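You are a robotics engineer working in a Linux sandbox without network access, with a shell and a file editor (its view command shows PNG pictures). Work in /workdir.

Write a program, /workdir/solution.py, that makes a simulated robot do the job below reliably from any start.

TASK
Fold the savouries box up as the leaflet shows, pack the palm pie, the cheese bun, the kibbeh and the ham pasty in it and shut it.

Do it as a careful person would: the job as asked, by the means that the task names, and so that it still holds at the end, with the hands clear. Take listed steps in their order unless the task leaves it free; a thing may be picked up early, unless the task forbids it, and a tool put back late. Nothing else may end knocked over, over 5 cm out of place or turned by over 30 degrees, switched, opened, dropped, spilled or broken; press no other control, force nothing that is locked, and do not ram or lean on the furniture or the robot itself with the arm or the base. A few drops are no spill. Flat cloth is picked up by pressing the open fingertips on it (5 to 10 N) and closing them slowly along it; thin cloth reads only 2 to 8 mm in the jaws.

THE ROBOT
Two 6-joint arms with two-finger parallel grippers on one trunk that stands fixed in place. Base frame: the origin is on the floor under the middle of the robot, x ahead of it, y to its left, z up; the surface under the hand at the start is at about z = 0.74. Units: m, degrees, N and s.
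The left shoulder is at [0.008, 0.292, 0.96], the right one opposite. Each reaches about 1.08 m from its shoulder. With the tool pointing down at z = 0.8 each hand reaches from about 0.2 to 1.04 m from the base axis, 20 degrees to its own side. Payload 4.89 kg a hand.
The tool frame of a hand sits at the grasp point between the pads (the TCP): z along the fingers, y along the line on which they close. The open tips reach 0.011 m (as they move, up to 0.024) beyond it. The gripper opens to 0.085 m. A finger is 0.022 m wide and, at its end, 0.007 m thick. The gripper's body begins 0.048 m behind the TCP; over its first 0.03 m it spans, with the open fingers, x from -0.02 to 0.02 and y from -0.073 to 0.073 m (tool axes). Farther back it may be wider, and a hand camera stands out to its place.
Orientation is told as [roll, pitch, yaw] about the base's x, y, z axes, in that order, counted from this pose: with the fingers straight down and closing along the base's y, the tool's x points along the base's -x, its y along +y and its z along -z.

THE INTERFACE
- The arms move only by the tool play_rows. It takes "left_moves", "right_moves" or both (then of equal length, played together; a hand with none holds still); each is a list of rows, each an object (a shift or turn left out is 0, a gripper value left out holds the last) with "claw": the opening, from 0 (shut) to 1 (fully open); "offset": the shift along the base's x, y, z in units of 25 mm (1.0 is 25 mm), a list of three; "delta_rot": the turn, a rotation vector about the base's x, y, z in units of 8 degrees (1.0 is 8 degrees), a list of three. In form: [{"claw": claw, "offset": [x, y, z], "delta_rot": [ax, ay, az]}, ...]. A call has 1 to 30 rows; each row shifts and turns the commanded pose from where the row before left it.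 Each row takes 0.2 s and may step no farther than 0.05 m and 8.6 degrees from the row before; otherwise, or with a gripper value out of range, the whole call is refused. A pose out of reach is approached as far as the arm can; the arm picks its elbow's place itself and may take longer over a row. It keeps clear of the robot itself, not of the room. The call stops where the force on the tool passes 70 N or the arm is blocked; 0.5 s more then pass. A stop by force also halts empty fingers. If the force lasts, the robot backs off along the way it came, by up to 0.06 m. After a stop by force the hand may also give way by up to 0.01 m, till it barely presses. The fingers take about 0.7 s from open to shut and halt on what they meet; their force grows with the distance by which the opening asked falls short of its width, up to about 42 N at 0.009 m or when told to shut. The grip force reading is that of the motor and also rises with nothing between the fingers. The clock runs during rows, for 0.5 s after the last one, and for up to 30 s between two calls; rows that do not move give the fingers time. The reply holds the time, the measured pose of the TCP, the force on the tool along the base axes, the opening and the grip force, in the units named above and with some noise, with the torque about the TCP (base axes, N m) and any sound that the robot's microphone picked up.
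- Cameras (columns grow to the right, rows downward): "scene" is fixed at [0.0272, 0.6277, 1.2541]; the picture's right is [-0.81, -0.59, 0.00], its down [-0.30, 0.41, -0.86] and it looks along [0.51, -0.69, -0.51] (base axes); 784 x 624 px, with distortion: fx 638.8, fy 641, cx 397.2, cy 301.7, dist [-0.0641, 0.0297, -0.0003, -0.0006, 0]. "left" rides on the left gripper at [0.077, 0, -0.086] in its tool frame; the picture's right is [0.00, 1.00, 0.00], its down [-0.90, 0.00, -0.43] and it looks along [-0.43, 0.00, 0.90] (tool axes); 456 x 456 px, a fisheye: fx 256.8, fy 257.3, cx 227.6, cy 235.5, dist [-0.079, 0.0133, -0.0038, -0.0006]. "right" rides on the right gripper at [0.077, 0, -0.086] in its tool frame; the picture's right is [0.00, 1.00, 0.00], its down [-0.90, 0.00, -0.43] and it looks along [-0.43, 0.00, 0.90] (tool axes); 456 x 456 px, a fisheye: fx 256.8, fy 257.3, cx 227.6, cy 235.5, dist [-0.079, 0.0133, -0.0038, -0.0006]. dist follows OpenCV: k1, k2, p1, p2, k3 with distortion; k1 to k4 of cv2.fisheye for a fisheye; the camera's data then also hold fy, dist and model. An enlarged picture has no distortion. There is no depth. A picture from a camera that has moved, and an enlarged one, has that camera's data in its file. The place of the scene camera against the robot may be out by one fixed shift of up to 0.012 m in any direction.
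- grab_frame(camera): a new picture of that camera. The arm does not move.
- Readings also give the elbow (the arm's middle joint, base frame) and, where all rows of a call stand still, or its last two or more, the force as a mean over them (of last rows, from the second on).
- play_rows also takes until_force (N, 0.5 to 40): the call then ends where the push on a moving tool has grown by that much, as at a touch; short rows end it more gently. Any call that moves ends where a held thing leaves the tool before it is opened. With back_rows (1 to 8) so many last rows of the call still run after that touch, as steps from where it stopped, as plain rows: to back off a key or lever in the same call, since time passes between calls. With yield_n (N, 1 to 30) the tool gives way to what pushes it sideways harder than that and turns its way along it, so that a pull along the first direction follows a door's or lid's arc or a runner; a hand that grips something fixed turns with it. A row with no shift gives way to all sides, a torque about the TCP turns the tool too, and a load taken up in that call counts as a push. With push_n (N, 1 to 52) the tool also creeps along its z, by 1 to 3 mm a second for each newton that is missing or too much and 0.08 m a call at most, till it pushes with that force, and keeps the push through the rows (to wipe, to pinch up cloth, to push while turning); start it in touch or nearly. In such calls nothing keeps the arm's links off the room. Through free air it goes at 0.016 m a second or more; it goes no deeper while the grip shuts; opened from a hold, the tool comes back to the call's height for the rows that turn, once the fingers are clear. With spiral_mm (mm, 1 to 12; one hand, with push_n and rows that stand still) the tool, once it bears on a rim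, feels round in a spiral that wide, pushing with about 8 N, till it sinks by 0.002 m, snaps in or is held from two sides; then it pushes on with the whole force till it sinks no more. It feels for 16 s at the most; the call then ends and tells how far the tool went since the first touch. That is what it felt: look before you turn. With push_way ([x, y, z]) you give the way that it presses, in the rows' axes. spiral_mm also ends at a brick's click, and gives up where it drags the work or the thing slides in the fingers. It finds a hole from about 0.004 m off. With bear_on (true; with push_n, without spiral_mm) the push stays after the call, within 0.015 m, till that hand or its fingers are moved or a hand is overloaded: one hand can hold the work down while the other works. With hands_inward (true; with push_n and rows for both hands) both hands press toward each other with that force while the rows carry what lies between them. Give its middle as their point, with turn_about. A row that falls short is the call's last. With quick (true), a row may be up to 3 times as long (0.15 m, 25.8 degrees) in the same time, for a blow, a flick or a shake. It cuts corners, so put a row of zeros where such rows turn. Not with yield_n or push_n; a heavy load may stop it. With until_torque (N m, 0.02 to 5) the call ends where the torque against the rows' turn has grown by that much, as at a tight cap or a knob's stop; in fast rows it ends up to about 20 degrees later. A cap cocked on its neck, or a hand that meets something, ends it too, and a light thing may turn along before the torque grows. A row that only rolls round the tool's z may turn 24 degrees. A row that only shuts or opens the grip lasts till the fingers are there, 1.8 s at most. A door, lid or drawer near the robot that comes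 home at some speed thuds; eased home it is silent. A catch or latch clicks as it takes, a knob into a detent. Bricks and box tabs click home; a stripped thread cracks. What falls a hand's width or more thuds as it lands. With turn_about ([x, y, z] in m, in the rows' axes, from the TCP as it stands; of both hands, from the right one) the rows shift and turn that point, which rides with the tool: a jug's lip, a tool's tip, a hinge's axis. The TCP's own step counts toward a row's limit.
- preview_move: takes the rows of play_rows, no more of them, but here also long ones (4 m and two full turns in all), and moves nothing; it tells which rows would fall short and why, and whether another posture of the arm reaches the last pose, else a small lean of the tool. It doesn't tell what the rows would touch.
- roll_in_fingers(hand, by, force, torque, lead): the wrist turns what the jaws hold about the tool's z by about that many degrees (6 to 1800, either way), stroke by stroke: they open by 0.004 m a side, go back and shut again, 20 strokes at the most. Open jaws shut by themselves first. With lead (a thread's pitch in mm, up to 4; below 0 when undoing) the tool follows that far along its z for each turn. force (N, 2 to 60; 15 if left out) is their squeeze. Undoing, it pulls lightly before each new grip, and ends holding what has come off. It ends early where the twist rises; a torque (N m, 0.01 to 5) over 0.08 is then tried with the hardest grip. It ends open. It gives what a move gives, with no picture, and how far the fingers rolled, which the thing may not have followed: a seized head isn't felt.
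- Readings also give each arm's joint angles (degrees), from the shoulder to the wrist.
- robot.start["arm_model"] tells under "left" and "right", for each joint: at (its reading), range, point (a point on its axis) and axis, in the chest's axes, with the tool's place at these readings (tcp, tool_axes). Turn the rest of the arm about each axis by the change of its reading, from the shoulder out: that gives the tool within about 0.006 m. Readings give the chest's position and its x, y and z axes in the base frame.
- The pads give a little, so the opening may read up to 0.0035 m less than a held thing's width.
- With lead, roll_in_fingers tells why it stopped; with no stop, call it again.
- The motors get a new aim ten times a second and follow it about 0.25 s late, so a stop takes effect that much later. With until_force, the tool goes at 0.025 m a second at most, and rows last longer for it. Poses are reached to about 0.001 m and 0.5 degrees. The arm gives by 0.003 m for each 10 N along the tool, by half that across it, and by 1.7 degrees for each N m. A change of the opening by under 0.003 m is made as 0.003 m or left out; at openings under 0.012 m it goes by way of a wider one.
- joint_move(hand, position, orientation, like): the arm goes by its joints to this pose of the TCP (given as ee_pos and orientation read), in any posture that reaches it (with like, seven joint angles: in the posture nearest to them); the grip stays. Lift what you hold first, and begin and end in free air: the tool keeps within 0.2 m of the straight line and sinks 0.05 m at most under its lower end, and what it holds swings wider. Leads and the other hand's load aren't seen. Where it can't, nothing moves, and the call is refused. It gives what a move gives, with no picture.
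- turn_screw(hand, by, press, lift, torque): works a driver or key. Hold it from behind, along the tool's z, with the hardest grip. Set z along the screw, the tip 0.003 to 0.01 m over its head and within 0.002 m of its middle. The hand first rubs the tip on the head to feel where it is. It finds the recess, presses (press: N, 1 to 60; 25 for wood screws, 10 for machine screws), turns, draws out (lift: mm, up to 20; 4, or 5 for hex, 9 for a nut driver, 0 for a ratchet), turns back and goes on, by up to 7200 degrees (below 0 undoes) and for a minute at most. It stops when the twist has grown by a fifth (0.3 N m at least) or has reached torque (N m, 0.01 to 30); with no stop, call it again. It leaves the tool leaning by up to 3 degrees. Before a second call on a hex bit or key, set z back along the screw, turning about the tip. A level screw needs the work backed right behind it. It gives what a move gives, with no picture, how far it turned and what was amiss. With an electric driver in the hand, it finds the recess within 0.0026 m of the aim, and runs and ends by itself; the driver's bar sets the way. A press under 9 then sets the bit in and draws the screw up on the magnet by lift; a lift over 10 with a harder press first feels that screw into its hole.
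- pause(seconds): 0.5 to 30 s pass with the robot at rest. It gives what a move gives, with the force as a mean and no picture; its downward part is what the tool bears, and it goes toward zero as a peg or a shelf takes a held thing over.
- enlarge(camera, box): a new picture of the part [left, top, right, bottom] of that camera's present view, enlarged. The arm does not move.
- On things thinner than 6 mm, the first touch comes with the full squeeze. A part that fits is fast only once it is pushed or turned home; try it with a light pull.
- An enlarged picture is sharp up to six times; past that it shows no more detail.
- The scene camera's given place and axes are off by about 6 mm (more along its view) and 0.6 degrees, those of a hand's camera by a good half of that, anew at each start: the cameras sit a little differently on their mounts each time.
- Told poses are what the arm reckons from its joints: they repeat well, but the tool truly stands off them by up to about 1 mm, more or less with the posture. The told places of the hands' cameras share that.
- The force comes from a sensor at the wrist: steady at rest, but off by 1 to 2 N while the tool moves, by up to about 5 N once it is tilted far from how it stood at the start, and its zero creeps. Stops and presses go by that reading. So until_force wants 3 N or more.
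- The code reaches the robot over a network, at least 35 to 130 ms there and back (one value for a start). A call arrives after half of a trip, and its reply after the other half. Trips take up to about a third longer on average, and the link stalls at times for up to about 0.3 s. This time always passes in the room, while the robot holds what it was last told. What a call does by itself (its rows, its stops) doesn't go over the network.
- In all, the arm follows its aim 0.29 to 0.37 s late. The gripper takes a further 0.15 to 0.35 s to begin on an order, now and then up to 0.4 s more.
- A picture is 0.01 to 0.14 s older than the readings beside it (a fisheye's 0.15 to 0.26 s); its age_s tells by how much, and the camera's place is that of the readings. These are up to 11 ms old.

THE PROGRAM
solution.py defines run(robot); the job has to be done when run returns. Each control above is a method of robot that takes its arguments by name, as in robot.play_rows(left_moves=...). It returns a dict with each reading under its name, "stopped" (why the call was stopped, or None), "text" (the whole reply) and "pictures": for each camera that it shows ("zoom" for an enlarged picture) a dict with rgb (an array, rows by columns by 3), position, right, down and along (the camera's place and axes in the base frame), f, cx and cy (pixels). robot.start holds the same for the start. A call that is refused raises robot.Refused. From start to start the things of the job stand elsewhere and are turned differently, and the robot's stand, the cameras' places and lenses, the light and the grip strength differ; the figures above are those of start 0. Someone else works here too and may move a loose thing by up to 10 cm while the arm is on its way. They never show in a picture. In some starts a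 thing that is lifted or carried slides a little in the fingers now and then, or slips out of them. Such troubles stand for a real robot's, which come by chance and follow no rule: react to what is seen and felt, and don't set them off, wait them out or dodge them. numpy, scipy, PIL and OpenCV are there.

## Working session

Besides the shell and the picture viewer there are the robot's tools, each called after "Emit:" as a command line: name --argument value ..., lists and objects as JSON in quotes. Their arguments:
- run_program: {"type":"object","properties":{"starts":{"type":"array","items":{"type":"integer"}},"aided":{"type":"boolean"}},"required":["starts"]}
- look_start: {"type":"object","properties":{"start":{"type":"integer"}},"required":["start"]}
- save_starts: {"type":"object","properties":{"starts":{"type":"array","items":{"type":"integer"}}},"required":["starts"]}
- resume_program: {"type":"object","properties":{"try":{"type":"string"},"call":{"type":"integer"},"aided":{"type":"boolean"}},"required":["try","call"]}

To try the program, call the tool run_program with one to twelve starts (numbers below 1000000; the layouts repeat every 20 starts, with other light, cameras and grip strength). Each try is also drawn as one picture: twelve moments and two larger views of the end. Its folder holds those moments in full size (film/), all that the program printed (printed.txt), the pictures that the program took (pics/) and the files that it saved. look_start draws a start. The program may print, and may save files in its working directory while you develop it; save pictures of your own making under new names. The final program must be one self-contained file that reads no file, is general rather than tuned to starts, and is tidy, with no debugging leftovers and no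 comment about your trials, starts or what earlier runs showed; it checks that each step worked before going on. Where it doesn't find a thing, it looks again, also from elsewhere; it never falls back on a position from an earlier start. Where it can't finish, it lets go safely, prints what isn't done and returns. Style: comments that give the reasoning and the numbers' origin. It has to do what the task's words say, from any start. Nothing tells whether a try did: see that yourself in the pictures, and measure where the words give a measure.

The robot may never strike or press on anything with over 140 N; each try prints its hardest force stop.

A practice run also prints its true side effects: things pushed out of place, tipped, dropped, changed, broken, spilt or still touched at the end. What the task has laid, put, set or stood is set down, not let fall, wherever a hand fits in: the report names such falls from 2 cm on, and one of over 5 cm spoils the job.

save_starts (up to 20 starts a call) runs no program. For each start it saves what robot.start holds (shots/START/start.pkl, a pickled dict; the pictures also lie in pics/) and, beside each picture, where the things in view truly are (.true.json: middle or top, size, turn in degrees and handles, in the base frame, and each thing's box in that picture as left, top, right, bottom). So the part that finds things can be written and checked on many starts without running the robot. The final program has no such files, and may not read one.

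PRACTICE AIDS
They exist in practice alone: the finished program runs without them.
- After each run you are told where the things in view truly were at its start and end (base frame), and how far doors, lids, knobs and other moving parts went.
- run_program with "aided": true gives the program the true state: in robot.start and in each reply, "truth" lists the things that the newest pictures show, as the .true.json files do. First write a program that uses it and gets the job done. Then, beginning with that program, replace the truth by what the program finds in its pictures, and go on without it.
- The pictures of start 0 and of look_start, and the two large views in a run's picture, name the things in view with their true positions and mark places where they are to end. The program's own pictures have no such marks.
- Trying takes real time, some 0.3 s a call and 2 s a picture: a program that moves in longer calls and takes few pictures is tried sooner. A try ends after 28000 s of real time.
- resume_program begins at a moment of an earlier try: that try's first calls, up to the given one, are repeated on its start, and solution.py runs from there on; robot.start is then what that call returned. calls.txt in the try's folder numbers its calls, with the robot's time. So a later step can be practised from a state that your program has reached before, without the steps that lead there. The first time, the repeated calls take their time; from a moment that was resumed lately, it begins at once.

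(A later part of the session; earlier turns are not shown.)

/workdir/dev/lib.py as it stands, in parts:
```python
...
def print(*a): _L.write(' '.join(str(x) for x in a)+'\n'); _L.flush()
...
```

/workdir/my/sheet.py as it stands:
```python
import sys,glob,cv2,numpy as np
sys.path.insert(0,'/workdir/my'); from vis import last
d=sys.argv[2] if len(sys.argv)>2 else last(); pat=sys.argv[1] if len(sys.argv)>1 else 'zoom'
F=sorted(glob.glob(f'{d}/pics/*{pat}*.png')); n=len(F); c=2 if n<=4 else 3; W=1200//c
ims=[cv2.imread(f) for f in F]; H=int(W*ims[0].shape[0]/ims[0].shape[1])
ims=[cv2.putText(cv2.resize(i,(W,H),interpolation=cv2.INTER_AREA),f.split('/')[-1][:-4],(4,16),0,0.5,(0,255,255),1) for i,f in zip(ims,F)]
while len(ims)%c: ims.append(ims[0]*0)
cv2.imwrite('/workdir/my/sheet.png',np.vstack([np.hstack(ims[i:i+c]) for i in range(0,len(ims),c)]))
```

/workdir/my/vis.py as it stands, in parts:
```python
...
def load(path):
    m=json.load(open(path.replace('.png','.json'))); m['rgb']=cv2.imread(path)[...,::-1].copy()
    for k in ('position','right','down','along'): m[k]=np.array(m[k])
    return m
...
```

Emit:
resume_program --try "029_start13" --call 50 --aided true

```text
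start 13: the program ran to its end; ended at 170 s after 12 calls; force stops 0; side effects: pp box right back ear is still touched; pp box left back ear is still touched; picture: runs/030_start13/film.png
truly, at the start (base frame, m): savouries box middle [0.572, 0.192, 0.741], turned -9.0 degrees; palm pie middle [0.542, -0.215, 0.758], turned -3.0 degrees; savouries box inside top [0.572, 0.193, 0.743], turned -9.0 degrees; cheese bun middle [0.625, -0.219, 0.758], turned -3.0 degrees; kibbeh middle [0.546, -0.131, 0.758], turned 77.0 degrees; ham pasty middle [0.629, -0.135, 0.755], turned 97.0 degrees; savouries box front wall middle [0.555, 0.085, 0.741], turned to -0.0 degrees (shut 90.0, open 0.0); savouries box wall top middle [0.55, 0.055, 0.741], turned to -0.0 degrees (shut 90.0, open 0.0); savouries box left side middle [0.465, 0.209, 0.741], turned to -0.0 degrees (shut 90.0, open 0.0); savouries box left front ear middle [0.448, 0.102, 0.741], turned to -0.0 degrees (shut 90.0, open 0.0); savouries box inner wall middle [0.546, 0.026, 0.741], turned to -0.0 degrees (shut 90.0, open 0.0); savouries box right side middle [0.679, 0.174, 0.741], turned to -0.0 degrees (shut 90.0, open 0.0); savouries box right front ear middle [0.662, 0.068, 0.741], turned to -0.0 degrees (shut 90.0, open 0.0); savouries box back wall middle [0.589, 0.298, 0.741], turned to -0.0 degrees (shut 90.0, open 0.0); savouries box left back ear middle [0.482, 0.315, 0.741], turned to 0.0 degrees (shut 90.0, open 0.0); small baking tray middle [0.586, -0.175, 0.744], turned -3.0 degrees
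truly, at the end (base frame, m): savouries box middle [0.569, 0.19, 0.741], turned -9.0 degrees; palm pie middle [0.542, -0.215, 0.758], turned -3.0 degrees; savouries box inside top [0.57, 0.191, 0.743], turned -9.0 degrees; cheese bun middle [0.625, -0.219, 0.758], turned -3.0 degrees; kibbeh middle [0.546, -0.131, 0.758], turned 77.0 degrees; ham pasty middle [0.629, -0.135, 0.755], turned 97.0 degrees; savouries box right back ear middle [0.633, 0.258, 0.767], turned to 89.9 degrees (shut 90.0, open 0.0); savouries box left back ear middle [0.532, 0.276, 0.767], turned to 89.1 degrees (shut 90.0, open 0.0); savouries box back wall middle [0.587, 0.296, 0.741], turned to 0.0 degrees (shut 90.0, open 0.0); savouries box right side middle [0.649, 0.176, 0.768], turned to 91.6 degrees (shut 90.0, open 0.0); savouries box left side middle [0.49, 0.203, 0.768], turned to 91.9 degrees (shut 90.0, open 0.0); savouries box wall top middle [0.552, 0.086, 0.792], turned to 36.1 degrees (shut 90.0, open 0.0); savouries box lid middle [0.604, 0.398, 0.741], turned to -0.0 degrees (shut 90.0, open 0.0); savouries box inner wall middle [0.556, 0.112, 0.802], turned to 66.8 degrees (shut 90.0, open 0.0); savouries box front wall middle [0.554, 0.097, 0.765], turned to 63.3 degrees (shut 90.0, open 0.0); savouries box right front ear middle [0.607, 0.104, 0.767], turned to 89.5 degrees (shut 90.0, open 0.0)
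truly, parts that move: savouries box front wall turns from 90 (shut) to 0 (open) degrees: -0 at the start, -0 to 116.8 on the way, 63.3 at the end; savouries box wall top turns from 90 (shut) to 0 (open) degrees: -0 at the start, -0 to 68 on the way, 36.1 at the end; savouries box left side turns from 90 (shut) to 0 (open) degrees: -0 at the start, -0 to 92 on the way, 91.9 at the end; savouries box left front ear turns from 90 (shut) to 0 (open) degrees: -0 at the start, -0 to 156.7 on the way, 89.6 at the end; savouries box inner wall turns from 90 (shut) to 0 (open) degrees: -0 at the start, -0 to 115.8 on the way, 66.8 at the end; savouries box right side turns from 90 (shut) to 0 (open) degrees: -0 at the start, -0 to 92 on the way, 91.6 at the end; savouries box right front ear turns from 90 (shut) to 0 (open) degrees: -0 at the start, -0 to 156.6 on the way, 89.5 at the end; savouries box back wall turns from 90 (shut) to 0 (open) degrees: -0 at the start, -0 to 0.1 on the way, 0 at the end
```

```bash
cd /workdir; d=$(ls -d runs/*|tail -1); cat $d/log.txt; python my/sheet.py zoom
```

```text
#2 150s r1 (1.2 -84.8 47.6) F(0.8 -2.0 4.9) w39 FW=90 IW=40 LBE=90 LFE=90 LS=92 RBE=91 RFE=90 RS=92 WT=53 
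   ! stopped in row 11 (right hand): the held thing left the tool; the commanded pose is now the measured one
#4 154s r2 (0.6 -58.7 27.0) F(0.3 1.7 4.2) w28 IW=84 WT=68 
1.6
#5 157s r3 (0.3 -68.3 26.1) F(-0.7 2.1 2.1) w16 IW=104 WT=64 
2.0
#6 160s r4 (-0.5 -73.1 25.9) F(0.3 1.9 0.4) w10 IW=114 
2.3
#7 162s r5 (-0.5 -83.3 26.2) F(-0.7 -0.2 0.3) w9 IW=116 
25.5
#8 165s r6 (-0.6 -84.8 26.8) F(-0.6 1.8 1.4) w14 IW=111 RBE=90 WT=60 | box (-0.4 -1.6 -0.3) 
#9 168s r7 (-1.0 -116.6 89.6) F(-0.6 0.1 0.5) w70 FW=63 IW=67 WT=36 | box (-0.3 -1.5 -0.4) 
#12 169s end  | box (-0.3 -1.5 -0.4) 
```

```bash
cd /workdir; echo ------; cat dev/lib.py; echo ------; cat dev/steps.py; echo -----; cat dev/e9.py; echo ----; cat dev/e11.py; echo ----; cat dev/e12.py; cat dev/mk.sh; ls runs | tail -15
```

```text
------
import numpy as np, time
from scipy.spatial.transform import Rotation as Rot
from scipy.spatial import cKDTree
_L=open('log.txt','w')
def print(*a): _L.write(' '.join(str(x) for x in a)+'\n'); _L.flush()
np.set_printoptions(precision=4,suppress=True,linewidth=200)
R0=np.diag([-1.,1.,-1.])
def V(*a): return np.array(a,float)
X,Y,Z=np.eye(3)
def rv(axis,deg): return Rot.from_rotvec(np.array(axis,float)/np.linalg.norm(axis)*np.radians(deg)).as_matrix()
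def Rz(d): return rv(Z,d)
def cs(d): return np.cos(np.radians(d)),np.sin(np.radians(d))
def ori2R(o): return Rot.from_euler('xyz',o,degrees=True).as_matrix()@R0
def tip(w): return 24.2-56.88+np.sqrt(57.15**2-(w/2-5.5)**2)
def tool(cam,lean=None,deg=0):
    R=np.stack([cam,np.cross(-Z,cam),-Z],1)
    return rv(np.cross(Z,lean),deg)@R if deg else R
def cloud(w):
    t=tip(w); h=w/2; B=[(-55,-30,-15,15,-128,-85),(66,100,-15,15,-122,-86),(38,66,-8,8,-132,-108),(-20,20,-42,42,-100,-52)]
    P=[]
    def box(x0,x1,y0,y1,z0,z1):
        g=np.meshgrid(*[np.linspace(a,b,2+int((b-a)/9)) for a,b in ((x0,x1),(y0,y1),(z0,z1))]); P.append(np.stack([a.ravel() for a in g],1))
    for b in B: box(*b)
    for s in (1,-1):
        n=len(P); box(-11,11,h,h+7,t-38,t); box(-8,8,h+7,h+14,t-42,t-6); box(-14,14,h,h+32,t-58,t-44)
        e=63+w*0.15
        for f in np.linspace(0,1,6): P.append(np.array([[x,(h+32)*(1-f)+e*f,(t-52)*(1-f)+(-72-w*0.3)*f] for x in (-12,12)]))
        for q in P[n:]: q[:,1]*=s
    a,z=np.meshgrid(np.arange(0,6.28,0.3),np.arange(-290,-99,15)); P.append(np.stack([39*np.cos(a).ravel(),39*np.sin(a).ravel(),z.ravel()],1))
    return np.vstack(P)
PIV={'right side':(81.6,0),'left side':(-81.6,0),'front wall':(0,-81.6),'back wall':(0,81.6)}
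FLAT={'lid':((0,134.8),'back wall'),'lid flap':((0,288),'back wall'),'right lid wing':((77,211.6),'back wall'),'left lid wing':((-77,211.6),'back wall'),'inner wall':((0,-141.5),'front wall')}
class Rig:
    def __init__(s,robot):
        s.robot=robot; s.r=robot.start; s.T={}; s.cmd={}; s.w={}; s.calls=0; s.zero={}; s.shown={}
        s.sync(); s.note(s.r)
        for h in ('left','right'): s.w[h]=min(85,s.r[h+'_gripper_width']*1000)
    def meas(s,h): return np.array(s.r[h+'_ee_pos'])*1000,ori2R(s.r[h+'_orientation'])
    def sync(s,hs=('left','right')):
        for h in hs: s.cmd[h]=s.meas(h)
    def note(s,r):
        s.fresh=set()
        for t in r.get('truth') or []:
            n=t['name'].replace('savouries box ',''); s.T[n]=t; s.fresh.add(n)
    def truebox(s):
        b=s.T['savouries box']; A=[(0,0)]; P=[b['centre'][:2]]
        for n,q in PIV.items():
            if n in s.fresh: A.append(q); P.append(s.T[n]['pivot'][:2])
        for n,(q,par) in FLAT.items():
            if n in s.fresh and s.T[n]['pivot'][2]<0.7425: A.append(q); P.append(s.T[n]['pivot'][:2])
        A=np.array(A,float)@[1,1j]; P=np.array(P)@[1000,1000j]
        r=np.vdot(A-A.mean(),P-P.mean())+3000*np.exp(1j*np.radians(b['yaw'])); r/=abs(r); c=P.mean()-r*A.mean()
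        return V(c.real,c.imag,740),np.degrees(np.angle(r))
    def fix(s): s.c,s.yaw=s.truebox(); s.B=Rz(s.yaw)
    def at(s,p,R,w,finger=None,**k):
        """pose that puts the tip of the pad on the side `finger` (or the middle between the tips) at p, box frame"""
        off=V(0,0,tip(w))
        if finger is not None: off[1]=np.sign(finger@R[:,1])*w/2
        return dict(p=s.c+s.B@(np.array(p,float)-R@off),R=s.B@R,w=w,**k)
    def pt(s,h,finger=None):
        p,Q=s.meas(h); w=s.r[h+'_gripper_width']*1000; off=V(0,0,tip(w))
        if finger is not None: off[1]=np.sign((s.B@finger)@Q[:,1])*w/2
        return (p+Q@off-s.c)@s.B
    def F(s,h): return np.array(s.r[h+'_force'])@s.B
    def ang(s,n): return s.T[n]['now']
    def angles(s):
        ab=lambda n:''.join(w[0] for w in n.split()).upper() if ' ' in n else n
        return ' '.join(f"{ab(n)}={t['now']:.0f}" for n,t in sorted(s.T.items()) if 'now' in t and n in s.fresh and abs(t['now']-s.shown.get(n,0))>1.4 and not s.shown.update({n:t['now']}))
    def mini(s,tag,h=None,finger=None):
        c,yaw=s.truebox(); b=s.T['savouries box']; d=(c-s.c)@s.B
        f=lambda v,n=1:'('+' '.join(f'{x:.{n}f}' for x in v)+')'
        print(f"#{s.calls} {s.r['clock']:.0f}s {tag}",*([f(s.pt(h,finger)),'F'+f(s.F(h)),f"w{s.r[h+'_gripper_width']*1000:.0f}"] if h else []),s.angles(),*(['| box',f([d[0],d[1],yaw-s.yaw])] if max(abs(d[0]),abs(d[1]),abs(yaw-s.yaw)*2)>1.2 else []),f"tilt {b['tilt']}" if b['tilt'] else '')
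    def path(s,h,wps,step,rstep):
        p,R=s.cmd[h]; out=[]
        for w in wps:
            q=w.get('p',p); Q=w.get('R',R)
            if 'd' in w: q=q+s.B@np.array(w['d'],float)
            d=Rot.from_matrix(Q@R.T).as_rotvec()
            n=max(w.get('n',1),int(np.ceil(np.linalg.norm(q-p)/w.get('step',step)-1e-6)),int(np.ceil(np.degrees(np.linalg.norm(d))/rstep-1e-6)))
            for i in range(1,n+1): out.append((p+(q-p)*i/n,Rot.from_rotvec(d*i/n).as_matrix()@R,w.get('w')))
            p,R=q,Q
        return out
    def go(s,moves,step=45,rstep=8.4,**kw):
        P={h:s.path(h,w,step,rstep) for h,w in moves.items() if w}
        n=max(len(v) for v in P.values())
        for v in P.values(): v+= [(v[-1][0],v[-1][1],None)]*(n-len(v))
        W=dict(s.w); worst=(99,0)
        for i in range(n):
            C=[]
            for h in ('left','right'):
                p,R,w=P[h][i] if h in P else (*s.meas(h),None)
                if w is not None: W[h]=w
                C.append(cloud(W[h])@R.T+p)
            if np.linalg.norm(C[0].mean(0)-C[1].mean(0))<330: worst=min(worst,(cKDTree(C[0]).query(C[1],distance_upper_bound=30)[0].min(),i))
        if worst[0]<14: print(f'   ! hands {worst[0]:.0f} mm apart in row {worst[1]}/{n}')
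        i=0
        while i<n:
            a={}
            for h,v in P.items():
                rows=[]; p,R=s.cmd[h]
                for q,Q,w in v[i:i+30]:
                    row={'offset':((q-p)/25).tolist(),'delta_rot':(np.degrees(Rot.from_matrix(Q@R.T).as_rotvec())/8).tolist()}
                    if w is not None and w!=s.w[h]: row['claw']=min(1,w/85.3); s.w[h]=w
                    rows.append(row); p,R=q,Q
                a[h+'_moves']=rows; s.cmd[h]=(p,R)
            s.r=s.robot.play_rows(**a,**kw); s.note(s.r); s.calls+=1
            for l in s.r['text'].split('\n'):
                if not l.startswith(('clock','left_','right_','chest','left joints allow','right joints allow')) and 'changed by as much' not in l and l.strip(): print('   !',l[:230])
            if s.r['stopped'] and 'held thing left' in s.r['text']:
                import re
                k=int(re.search(r'in row (\d+)',s.r['text']).group(1)); i+=k-1
                for h in ('left','right'):
                    if h not in P: P[h]=[(*s.cmd[h],None)]*n
                    ws=[w for _,_,w in P[h][:i+1] if w is not None]
                    if ws: P[h][i]=(*P[h][i][:2],ws[-1]); s.w[h]=None
                s.sync(); continue
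            if s.r['stopped']: s.sync(); return s.r
            if 'out of reach' in s.r['text']: raise RuntimeError('reach')
            i+=30
        return s.r
    def look(s,cam):
        r=s.robot.grab_frame(camera=cam); s.note(r); s.calls+=1; return r['pictures'][cam]
    def zoom(s,cam,box):
        r=s.robot.enlarge(camera=cam,box=[int(x) for x in box]); s.note(r); s.calls+=1; return r['pictures']['zoom']
    def snap(s,p=(0,0,30),r=150):
        m=s.robot.start['pictures'].get('scene') or s.sc; d=(s.c+s.B@V(*p))/1000-m['position']; z=d@m['along']
        u=m['cx']+m['f']*(d@m['right'])/z; v=m['cy']+m['f']*(d@m['down'])/z; k=m['f']*r/1000/z
        s.zoom('scene',[max(0,u-k),max(0,v-k*0.8),min(784,u+k),min(624,v+k*0.8)])
------
def up(g,h,z=110):
    p,R=g.cmd[h]; return dict(p=V(p[0],p[1],max(p[2],740+z)))
def hold(g,h,p,away,lean,other=None,press=42,side=V(0,0,0)):
    R=tool(away,away,lean); p=V(*p,3)
    g.go({h:[up(g,h),g.at(p+Z*85,R,0),g.at(p+Z*15,R,0),g.at(p+Z*5,R,0),g.at(p-Z*press*0.35,R,0,step=7)],**(other or {})})
    trim(g,h,side+Z*press)
def trim(g,h,want):
    g.go({h:[dict(d=(g.F(h)-want)*V(0.3,0.3,0.35))]})
def release(g,h):
    p,R=g.meas(h); return [dict(p=p+Z*2,step=8),dict(p=V(p[0],p[1],850))]
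def over(g,hinge,out,L,cam,z=75):
    return g.at(V(*hinge,z)+out*(L+8),tool(cam,out,6),47,out)
def lift(g,h,holder,name,hinge,out,L,cam,top=30):
    R=tool(cam,out,6); H=V(*hinge,0)
    A=lambda r,z,**k:g.at(H+out*r+Z*z,R,47,out,**k)
    g.go({h:[up(g,h),A(L+8,75),A(L+8,12),A(L+8,4),A(L+7,-0.7,n=2),A(L-8,-0.7,step=5)],holder:[dict(d=out*2.0)]})
    g.mini(name+' edge',h,out); print('     hold F',g.F(holder).round(1))
    p=g.pt(h,out); N=g.F(h)@out; r0=(p-H)@out; sq=(r0-(L-8))*14.5/max(N,5); z0=p[2]
    arc=[A(r0-L+(L-sq-min(1.5,a/6))*cs(a)[0],z0+(L-sq*0.8)*cs(a)[1]+min(1.5,a*0.35)) for a in np.arange(0,top+0.1,2.5)]
    g.go({h:arc}); g.mini(name+' lifted',h,out)
    assert g.F(h)@out>5
    return r0-L
def fold(g,h,holder,name,hinge,out,L,cam,peak,top=30,back=True):
    dr=lift(g,h,holder,name,hinge,out,L,cam,top)
    R=tool(cam,out,6); H=V(*hinge,0)+out*dr
    A=lambda r,z,**k:g.at(H+out*r+Z*z,R,47,out,**k)
    def face(a):
        c,s=cs(a)
        if a<84: return A(L*c+1.5*s-np.interp(a,[10,45,75],[4,3,0])-(np.interp(a,[10,84],[7,10]))*0.1,1.5+L*s-np.interp(a,[10,84],[7,10]))
        return A((L-9)*c+1.5*s,1.5+(L-9)*s-1.5*c)
    c,s=cs(top)
    w=[A(L*c+8,L*s+1,n=2),A(L+5,L*s*0.6),A(L+5,2.5,n=2),A(L,2.5)]+[face(a) for a in list(np.arange(10,45,5))+list(np.arange(45,peak-3,9))+[peak]]
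    g.go({h:w,holder:[{}]*8+[dict(d=-out*2.0,n=8)]}); g.mini(name+' peak',h,out)
    if back:
        rest=0.62*(peak-15)
        g.go({h:[face(a) for a in np.arange(peak-15,rest-25,-15)]+[dict(d=Z*30)]}); g.mini(name+' rest')
def ear(g,h,sx,sy,cam,lam=8):
    R=tool(cam,X*sx,lam); M=rv(np.cross(Z,X*sx),lam); O=V(81.6*sx,78.4*sy,1.5)
    A=lambda a,b,z,w,**k:g.at(O+M@V(-a*sx,b*sy,z),R,w,-X*sx,**k)
    z=20; W=50
    g.go({h:[up(g,h),A(-36,36,80,W),A(-36,36,z+10,W),A(-36,36,z,W),A(10,32,z,W,step=10),A(22,20,z,W,step=10),A(24,0,z,W,step=10),A(24,-24,z,W,step=10)]})
    g.mini('ear swept',h,-X*sx)
    w=12
    g.go({h:[A(w-1.5,-26,z,w,n=4),{},{}]}); g.mini('ear pinched',h,-X*sx)
    g.go({h:[A(24,-24,z,W,n=4),A(24,-24,z+50,W,step=20)]}); g.mini('ear rest')
def chain(t1,t2,t3,r=52.5):
    u=lambda a:V(*cs(a))
    return V(0,1.5)+53*u(t1)+6.9*u(t1+t2)+r*u(t1+t2+t3)
def front_raise(g,h,holder,cam):
    out=-Y; dr=lift(g,h,holder,'IW',(0,-138),out,56,cam,45)
    R=tool(cam,out,6); H=V(0,-81.6,0)+out*(dr+1)
    A=lambda r,z,**k:g.at(H+out*r+Z*z,R,47,out,**k)
    def face(t1,t2,below,N):
        a=t1+t2; c,s=cs(a)
        if a<90:
            r,z=chain(t1,t2*0.4,t2*0.6); return A(r+1.5*s-0.1*below-0.4*N,z-1.5*c-below)
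        r,z=chain(t1,t2*0.4,t2*0.6,52.5-below); return A(r+1.5*s-0.4*N,z-1.5*c)
    L=112.4
    g.go({h:[A(56.4+56*0.707+9,40,n=2),A(L+3,24),A(L+5,2.5,n=2),A(L,2.5)]+[face(0,a,np.interp(a,[10,50],[7,13]),np.interp(a,[10,50],[10,4])) for a in range(10,56,5)],holder:[{}]*8+[dict(d=-out*2.0,n=8)]}); g.mini('a',h,out)
    g.go({h:[face(a,55-a*0.1,13,3) for a in range(4,21,4)]}); g.mini('b',h,out)
    g.go({h:[face(a,55-a*0.2,13,3) for a in range(25,46,5)]}); g.mini('c',h,out)
    g.go({h:[face(a,55-a*0.25,13+(a-45)*0.2,2) for a in range(52,95,7)]}); g.mini('d',h,out)
    top_crease(g,h,cam)
def top_crease(g,h,cam):
    out=-Y; R=tool(cam,out,6); H=V(0,-81.6,0); u=lambda a:V(*cs(a))
    def T(t1,t2,t3,r,N=0,**k):
        n=u(t1+t2+t3+90); q=chain(t1,t2,t3,r)-n*(1.5-0.4*N); return g.at(H+out*q[0]+Z*q[1],R,47,out,**k)
    g.go({h:[T(75,3,25,30,step=10),T(75,3,25,10,step=10),T(85,5,25,9),T(95,6,28,9),T(103,8,30,9,3),T(109,12,34,9,8),{}]}); g.mini('t1',h,out)
    g.go({h:[T(109,22,36,10,10),T(109,32,36,12,10),T(109,42,36,14,9),{}]}); g.mini('t2',h,out)
    g.go({h:[T(109,52,34,16,8),T(109,62,32,18,7),T(109,70,30,20,6),{}]}); g.mini('t3',h,out); g.snap((0,-80,40),110)
    g.go({h:[T(100,55,25,20),T(85,45,20,20),T(70,35,18,20),T(55,25,15,20),T(40,25,15,20),dict(d=Z*70)]}); g.mini('rest',h,out)
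def front_roll(g,h,cam):
    out=-Y; H=V(0,-81.6,0); u=lambda a:V(*cs(a))
    def A(r,z,lean=20,w=30,fing=-out,**k): return g.at(H+out*r+Z*z,tool(cam,out,lean),w,fing,**k)
    def C(t1,t2,t3,r,lean=20,w=37,**k):
        c,s=cs(t1+t2+t3); n=V(-s,c); q=chain(t1,t2,t3,r)-1.5*n; cl,sl=cs(lean)
        P=np.array([(0,0),(7,0),(14,6)])@np.array([(-cl,sl),(sl,cl)])
        wt=np.exp((P@n-(P@n).max())/1.0); p=wt@P/wt.sum()
        return A(*(q-p),lean,w,**k)
    def S(t3,s,r,**k):
        po=V(2,54.5-s); pi=chain(90,90,t3,r)+1.5*u(90+t3); d=pi-po
        return A(*po,np.degrees(np.arctan2(d[1],-d[0])),np.hypot(*d),out,**k)
    def D(t1,t2,t3,s,r,**k):
        po=V(0,1.5)+(53-s)*u(t1)+1.5*u(t1-90); pi=chain(t1,t2,t3,r)+1.5*u(t1+t2+t3-90); d=pi-po
        return A(*po,np.degrees(np.arctan2(d[1],-d[0])),np.hypot(*d),out,**k)
    def K(y,z,lam,sq=0,**k):
        c,s=cs(lam); return A(-y,z,-lam,(y+1.5)*c+(54.5-z)*s-sq,-out,**k)
    g.go({h:[A(85,120,35,38,out),A(75,40,35,38,out),A(50,43,35,38,out,step=8),D(70,45,25,2,30,step=6),D(80,58,25,6,30,n=2),D(87,75,25,10,30,n=2),{}]}); g.mini('r1',h,out)
    g.go({h:[S(20,14,31,n=2),S(32,19,32,n=2),K(31.3,32.2,2,n=2),K(26.7,28,7,n=2),K(22.2,25.2,10,n=2),{}]}); g.mini('r2',h,-out); print(g.r[h+'_finger_force'])
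    g.go({h:[K(19.5,25.3,8.5,n=2),K(16.8,25.5,7,n=2),K(14.7,26,5,n=2),K(12.7,26.3,3.5,n=2),{},{}]}); g.mini('r3',h,-out); print(g.r[h+'_finger_force'])
    g.go({h:[K(10,26.8,1.5,n=2),K(8,27,0,n=2),{},{},{}]}); g.mini('r4',h,-out); print(g.r[h+'_finger_force'])
    g.go({h:[A(-3.3,27,0,2,None,n=4),{},{}]}); g.mini('r5',h,out); print(g.r[h+'_finger_force'])
    g.go({h:[A(-3.3,27,0,13,None,n=4),{},{}]}); g.mini('r6',h,out)
    g.go({h:[A(-3.3,27,0,30,None,n=3),A(0,27,0,70,None,n=3),A(0,90,0,70,None,step=20)]}); g.mini('r7',h,out)
def nudge(g,h,sx,y,cam):
    R=tool(cam)
    g.go({h:[up(g,h),g.at((130*sx,y,100),R,0),g.at((130*sx,y,38),R,0),g.at((97*sx,y,38),R,0,step=12),{},g.at((125*sx,y,38),R,0,step=12),g.at((125*sx,y,100),R,0)]}); g.mini('nudge')
def brace(g,h,cam,press=8):
    R=tool(cam)
    def P(t,dz=0,**k):
        c,s=cs(t); x=81.6+47.2*c-48*s; return g.at((0,78.4,1.5+47.2*s+48*c+dz),R,min(85,2*(x-7)),**k)
    g.go({h:[dict(d=Z*20,step=8),dict(d=Z*80)]}); g.sync([h]); g.go({h:[P(73,40),P(73,8),P(73,0,step=4),P(75,-2),P(78,-2),P(81,-2),P(84,-2),P(87,-2),P(90,-3),P(92,-press,n=3),{}]}); g.mini('brace',h)
-----
def run(robot):
    g=Rig(robot); g.look('scene'); g.fix(); F,B='right','left'
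    hold(g,F,(0,-45),-Y,22,{B:[over(g,(-81.6,35),-X,53.4,Y)]}); g.mini('hold',F)
    fold(g,B,F,'LS',(-81.6,35),-X,53.4,Y,160); g.fix()
    fold(g,B,F,'RS',(81.6,35),X,53.4,Y,154); g.fix()
    g.look('scene')
    ear(g,B,1,1,Y); ear(g,B,-1,1,Y); g.fix()
    g.go({F:release(g,F)+[g.at((-100,-130,110),tool(-Y),50)]})
    hold(g,B,(0,20),Y,30); g.mini('hold',B); g.look('scene'); g.fix()
    ear(g,F,-1,-1,-Y); ear(g,F,1,-1,-Y)
    g.go({F:[g.at((0,-220,110),tool(-Y),47)]})
    g.snap(); g.look('scene'); g.mini('end')
----
def run(robot):
    g=Rig(robot); g.sc=g.look('scene'); g.fix(); F,B='right','left'
    top_crease(g,F,X)
    if g.ang('wall top')<20: return
    nudge(g,F,-1,-30,-Y); nudge(g,F,1,-30,-Y)
    g.go({F:[g.at((0,-200,130),tool(X),47)]})
    brace(g,B,Y,10); g.look('scene'); g.fix()
    if min(g.ang('left side'),g.ang('right side'))>85:
        front_roll(g,F,X)
        g.go({F:[g.at((0,-200,130),tool(X),47)]})
    g.snap(); g.look('scene'); g.mini('end')
----
def run(robot):
    g=Rig(robot); g.sc=g.look('scene'); g.fix(); F,B='right','left'
    front_roll(g,F,X)
    g.go({F:[g.at((0,-200,130),tool(X),47)]})
    g.snap(); g.look('scene'); g.mini('end')
#!/bin/sh
cat /workdir/dev/lib.py /workdir/dev/steps.py /workdir/dev/$1.py > /workdir/solution.py; python3 -m py_compile /workdir/solution.py
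016_start1
017_start9
018_start1
019_start13
020_start13
021_start13
022_start13
023_start13
024_start13
025_start13
026_start13
027_start13
028_start13
029_start13
030_start13
```

View /workdir/my/leaf.png

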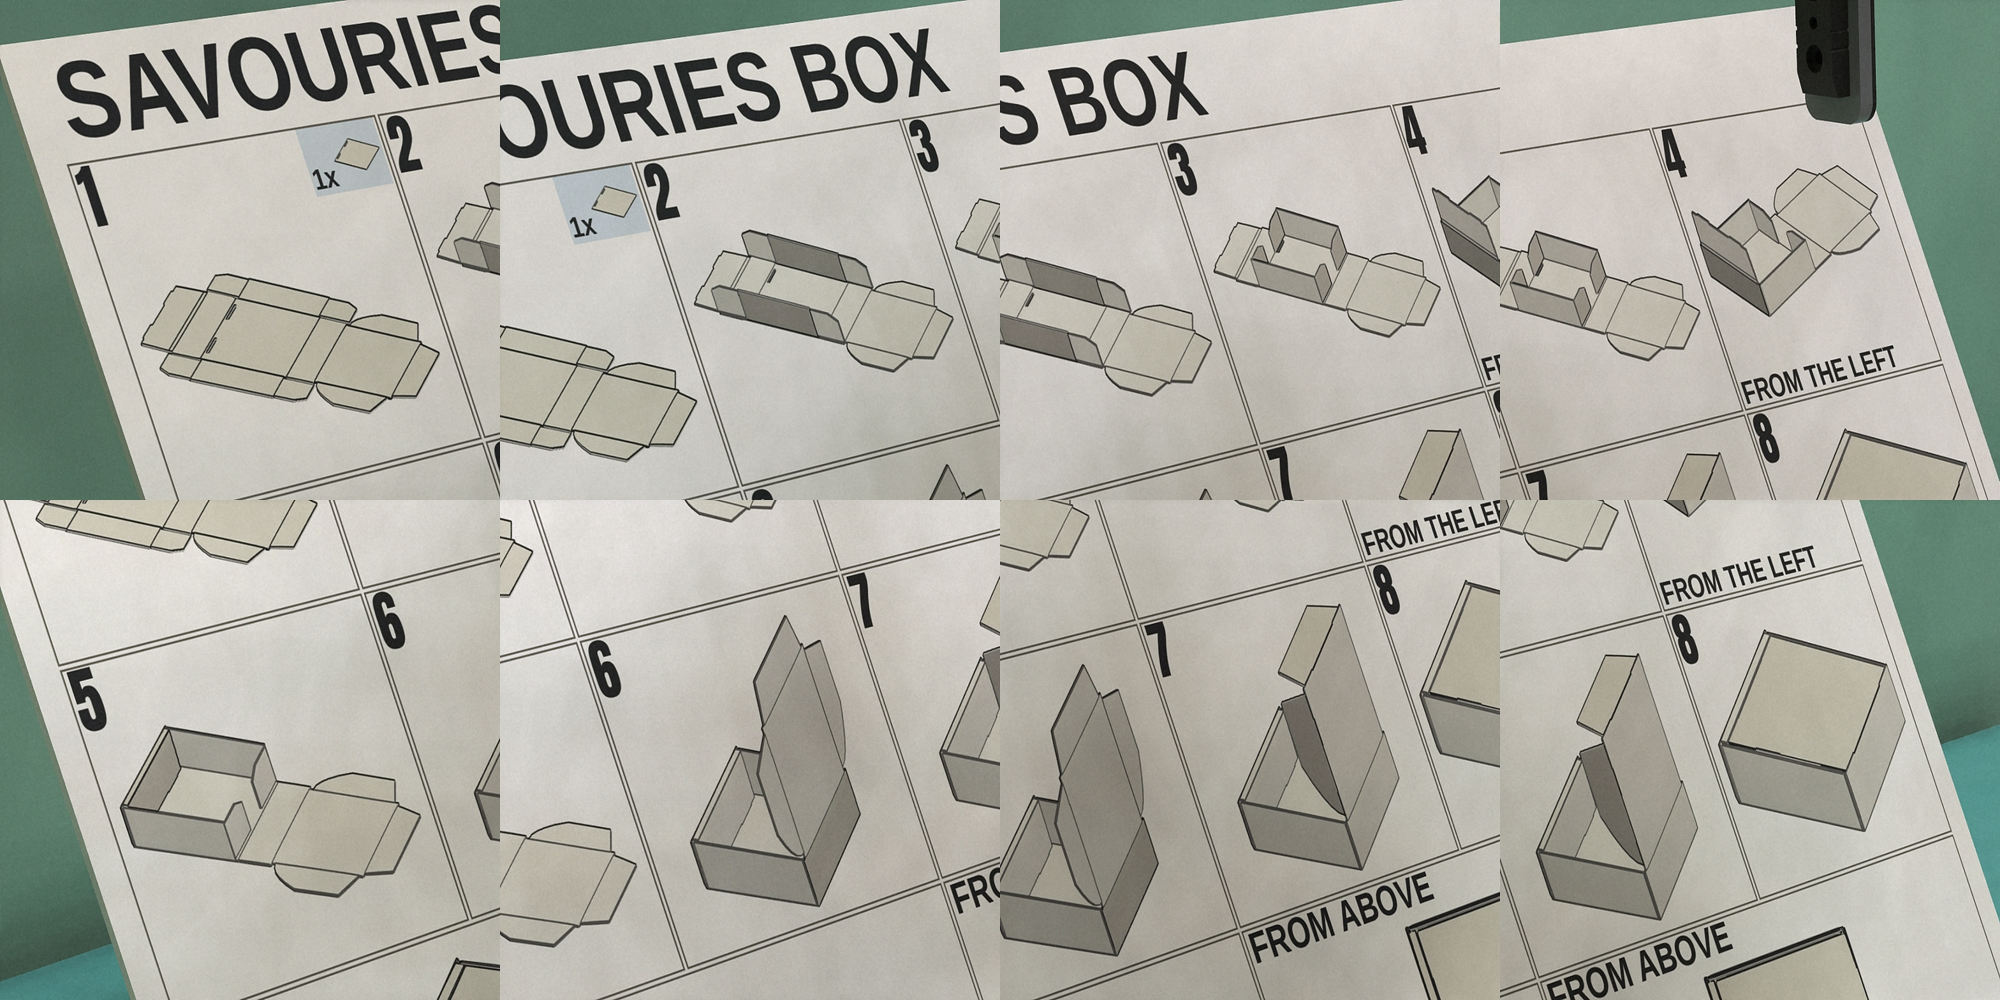

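```bash
cd /workdir; cat runs/030_start13/log.txt; tail -14 runs/030_start13/calls.txt | cut -c1-150; cat runs/029_start13/log.txt; python3 - <<'E'
import json,glob
f=sorted(glob.glob('shots/13/pics/*left*.true.json'))[0]
d=json.load(open(f))
for t in (d if isinstance(d,list) else d.get('things',d)):
    print(str(t)[:330])
E
```

```text
#2 150s r1 (1.2 -84.8 47.6) F(0.8 -2.0 4.9) w39 FW=90 IW=40 LBE=90 LFE=90 LS=92 RBE=91 RFE=90 RS=92 WT=53 
   ! stopped in row 11 (right hand): the held thing left the tool; the commanded pose is now the measured one
#4 154s r2 (0.6 -58.7 27.0) F(0.3 1.7 4.2) w28 IW=84 WT=68 
1.6
#5 157s r3 (0.3 -68.3 26.1) F(-0.7 2.1 2.1) w16 IW=104 WT=64 
2.0
#6 160s r4 (-0.5 -73.1 25.9) F(0.3 1.9 0.4) w10 IW=114 
2.3
#7 162s r5 (-0.5 -83.3 26.2) F(-0.7 -0.2 0.3) w9 IW=116 
25.5
#8 165s r6 (-0.6 -84.8 26.8) F(-0.6 1.8 1.4) w14 IW=111 RBE=90 WT=60 | box (-0.4 -1.6 -0.3) 
#9 168s r7 (-1.0 -116.6 89.6) F(-0.6 0.1 0.5) w70 FW=63 IW=67 WT=36 | box (-0.3 -1.5 -0.4) 
#12 169s end  | box (-0.3 -1.5 -0.4) 
49 143.5 s play_rows
50 143.6 s grab_frame
51 143.7 s grab_frame
52 149.6 s play_rows
53 153.0 s play_rows
54 154.0 s play_rows
55 156.8 s play_rows
56 159.8 s play_rows
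57 162.2 s play_rows
58 164.6 s play_rows
59 167.8 s play_rows
60 169.3 s play_rows
61 169.4 s enlarge
62 169.5 s grab_frame
   ! hands 6 mm apart in row 9/11
#2 105s t1 (-0.1 -52.7 62.4) F(-0.3 -2.4 8.2) w48 FW=109 IW=33 LBE=90 LFE=150 LS=64 RBE=92 RFE=147 RS=63 WT=11 
   ! hands 3 mm apart in row 1/4
#3 106s t2 (-0.2 -46.0 55.5) F(-2.6 -6.6 12.7) w48 FW=112 IW=37 LFE=154 LS=59 RFE=153 RS=59 WT=33 
   ! hands 3 mm apart in row 1/4
#4 108s t3 (0.9 -42.1 45.8) F(-0.8 -9.4 13.7) w48 FW=117 IW=34 LFE=157 LS=54 RFE=157 RS=54 WT=51 
   ! hands 4 mm apart in row 0/7
#6 110s rest (-0.3 -130.6 129.8) F(-1.3 -0.5 0.1) w47 FW=63 IW=22 LFE=90 LS=58 RFE=90 RS=56 WT=24 
#7 115s nudge LS=75 
#8 120s nudge RS=72 
#11 144s brace (1.0 78.4 42.4) F(1.0 0.9 12.2) w50 LS=92 RS=92 | box (-2.2 -0.6 0.1) 
#13 149s r1 (0.5 -89.9 46.9) F(-0.4 -3.6 7.1) w32 FW=90 IW=30 WT=45 
#14 151s r2 (0.5 -84.5 43.0) F(-3.0 -1.1 10.0) w33 IW=34 WT=64 
#16 154s r3 (1.0 -84.8 35.7) F(-2.2 -4.8 18.2) w33 IW=44 LFE=93 RFE=93 WT=98 
   ! stopped in row 5 (right hand): the held thing left the tool; the commanded pose is now the measured one
#18 157s r4 (0.4 -82.4 23.2) F(0.2 1.9 4.4) w23 IW=56 
#20 159s r5 (-0.2 -89.9 23.2) F(-0.8 5.4 3.6) w20 FW=89 IW=64 LBE=85 LFE=90 RBE=85 RFE=90 WT=96 | box (-0.2 -6.3 -0.1) 
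34.4
   ! hands 5 mm apart in row 7/11
#21 162s r6 (-0.2 -89.5 89.3) F(0.0 -0.3 -0.2) w70 IW=33 WT=78 | box (-0.2 -6.1 -0.0) tilt 1
#24 164s end WT=76 | box (-0.2 -6.1 0.0) 
{'name': 'savouries box', 'centre': [0.572, 0.192, 0.741], 'size': [0.163, 0.163, 0.003], 'yaw': -9.0, 'tilt': 0, 'foot_top_z': [0.74, 0.743], 'box': [196, 138, 331, 264]}
{'name': 'palm pie', 'centre': [0.542, -0.215, 0.758], 'size': [0.054, 0.053, 0.028], 'yaw': -3.0, 'tilt': 0, 'foot_top_z': [0.744, 0.772], 'box': [12, 185, 37, 218]}
{'name': 'savouries box inside', 'top': [0.572, 0.193, 0.743], 'size': [0.136, 0.126], 'yaw': -9.0}
{'name': 'cheese bun', 'centre': [0.625, -0.219, 0.758], 'size': [0.045, 0.045, 0.029], 'yaw': -3.0, 'tilt': 0, 'foot_top_z': [0.744, 0.773], 'box': [26, 231, 45, 255]}
{'name': 'kibbeh', 'centre': [0.546, -0.131, 0.758], 'size': [0.062, 0.033, 0.029], 'yaw': 77.0, 'tilt': 0, 'foot_top_z': [0.744, 0.773], 'box': [42, 187, 70, 211]}
{'name': 'ham pasty', 'centre': [0.629, -0.135, 0.755], 'size': [0.062, 0.037, 0.023], 'yaw': 97.0, 'tilt': 0, 'foot_top_z': [0.744, 0.767], 'box': [54, 233, 81, 256]}
{'name': 'savouries box front wall', 'centre': [0.555, 0.085, 0.741], 'moves': 'turns', 'axis': [-0.99, 0.16, 0.0], 'pivot': [0.559, 0.111, 0.741], 'now': -0.0, 'shut_open': [90.0, 0.0], 'box': [160, 131, 210, 249]}
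{'name': 'savouries box wall top', 'centre': [0.55, 0.055, 0.741], 'moves': 'turns', 'axis': [-0.99, 0.16, 0.0], 'pivot': [0.551, 0.059, 0.741], 'now': -0.0, 'shut_open': [90.0, 0.0], 'box': [158, 135, 169, 242]}
{'name': 'savouries box left side', 'centre': [0.465, 0.209, 0.741], 'moves': 'turns', 'axis': [0.16, 0.99, 0.0], 'pivot': [0.492, 0.204, 0.741], 'now': -0.0, 'shut_open': [90.0, 0.0], 'box': [212, 100, 338, 161]}
{'name': 'savouries box left front ear', 'centre': [0.448, 0.102, 0.741], 'handles': [[0.455, 0.078, 0.741]], 'moves': 'turns', 'axis': [-0.99, 0.16, 0.0], 'pivot': [0.452, 0.131, 0.741], 'now': -0.0, 'shut_open': [90.0, 0.0], 'box': [168, 97, 218, 137]}
{'name': 'savouries box inner wall', 'centre': [0.546, 0.026, 0.741], 'handles': [[0.543, 0.008, 0.741]], 'moves': 'turns', 'axis': [-0.99, 0.16, 0.0], 'pivot': [0.55, 0.052, 0.741], 'now': -0.0, 'shut_open': [90.0, 0.0], 'box': [122, 132, 165, 242]}
{'name': 'savouries box right side', 'centre': [0.679, 0.174, 0.741], 'moves': 'turns', 'axis': [-0.16, -0.99, 0.0], 'pivot': [0.653, 0.179, 0.741], 'now': -0.0, 'shut_open': [90.0, 0.0], 'box': [195, 249, 299, 290]}
{'name': 'savouries box right front ear', 'centre': [0.662, 0.068, 0.741], 'handles': [[0.654, 0.047, 0.741]], 'moves': 'turns', 'axis': [-0.99, 0.16, 0.0], 'pivot': [0.667, 0.097, 0.741], 'now': -0.0, 'shut_open': [90.0, 0.0], 'box': [158, 245, 198, 277]}
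{'name': 'savouries box back wall', 'centre': [0.589, 0.298, 0.741], 'moves': 'turns', 'axis': [0.99, -0.16, 0.0], 'pivot': [0.585, 0.272, 0.741], 'now': -0.0, 'shut_open': [90.0, 0.0], 'box': [298, 159, 362, 268]}
{'name': 'savouries box left back ear', 'centre': [0.482, 0.315, 0.741], 'handles': [[0.496, 0.335, 0.741]], 'moves': 'turns', 'axis': [0.99, -0.16, 0.0], 'pivot': [0.477, 0.286, 0.741], 'now': 0.0, 'shut_open': [90.0, 0.0], 'box': [322, 125, 370, 170]}
{'name': 'small baking tray', 'centre': [0.586, -0.175, 0.744], 'size': [0.18, 0.18, 0.008], 'yaw': -3.0, 'tilt': 0, 'foot_top_z': [0.74, 0.748], 'box': [9, 158, 97, 270]}
```

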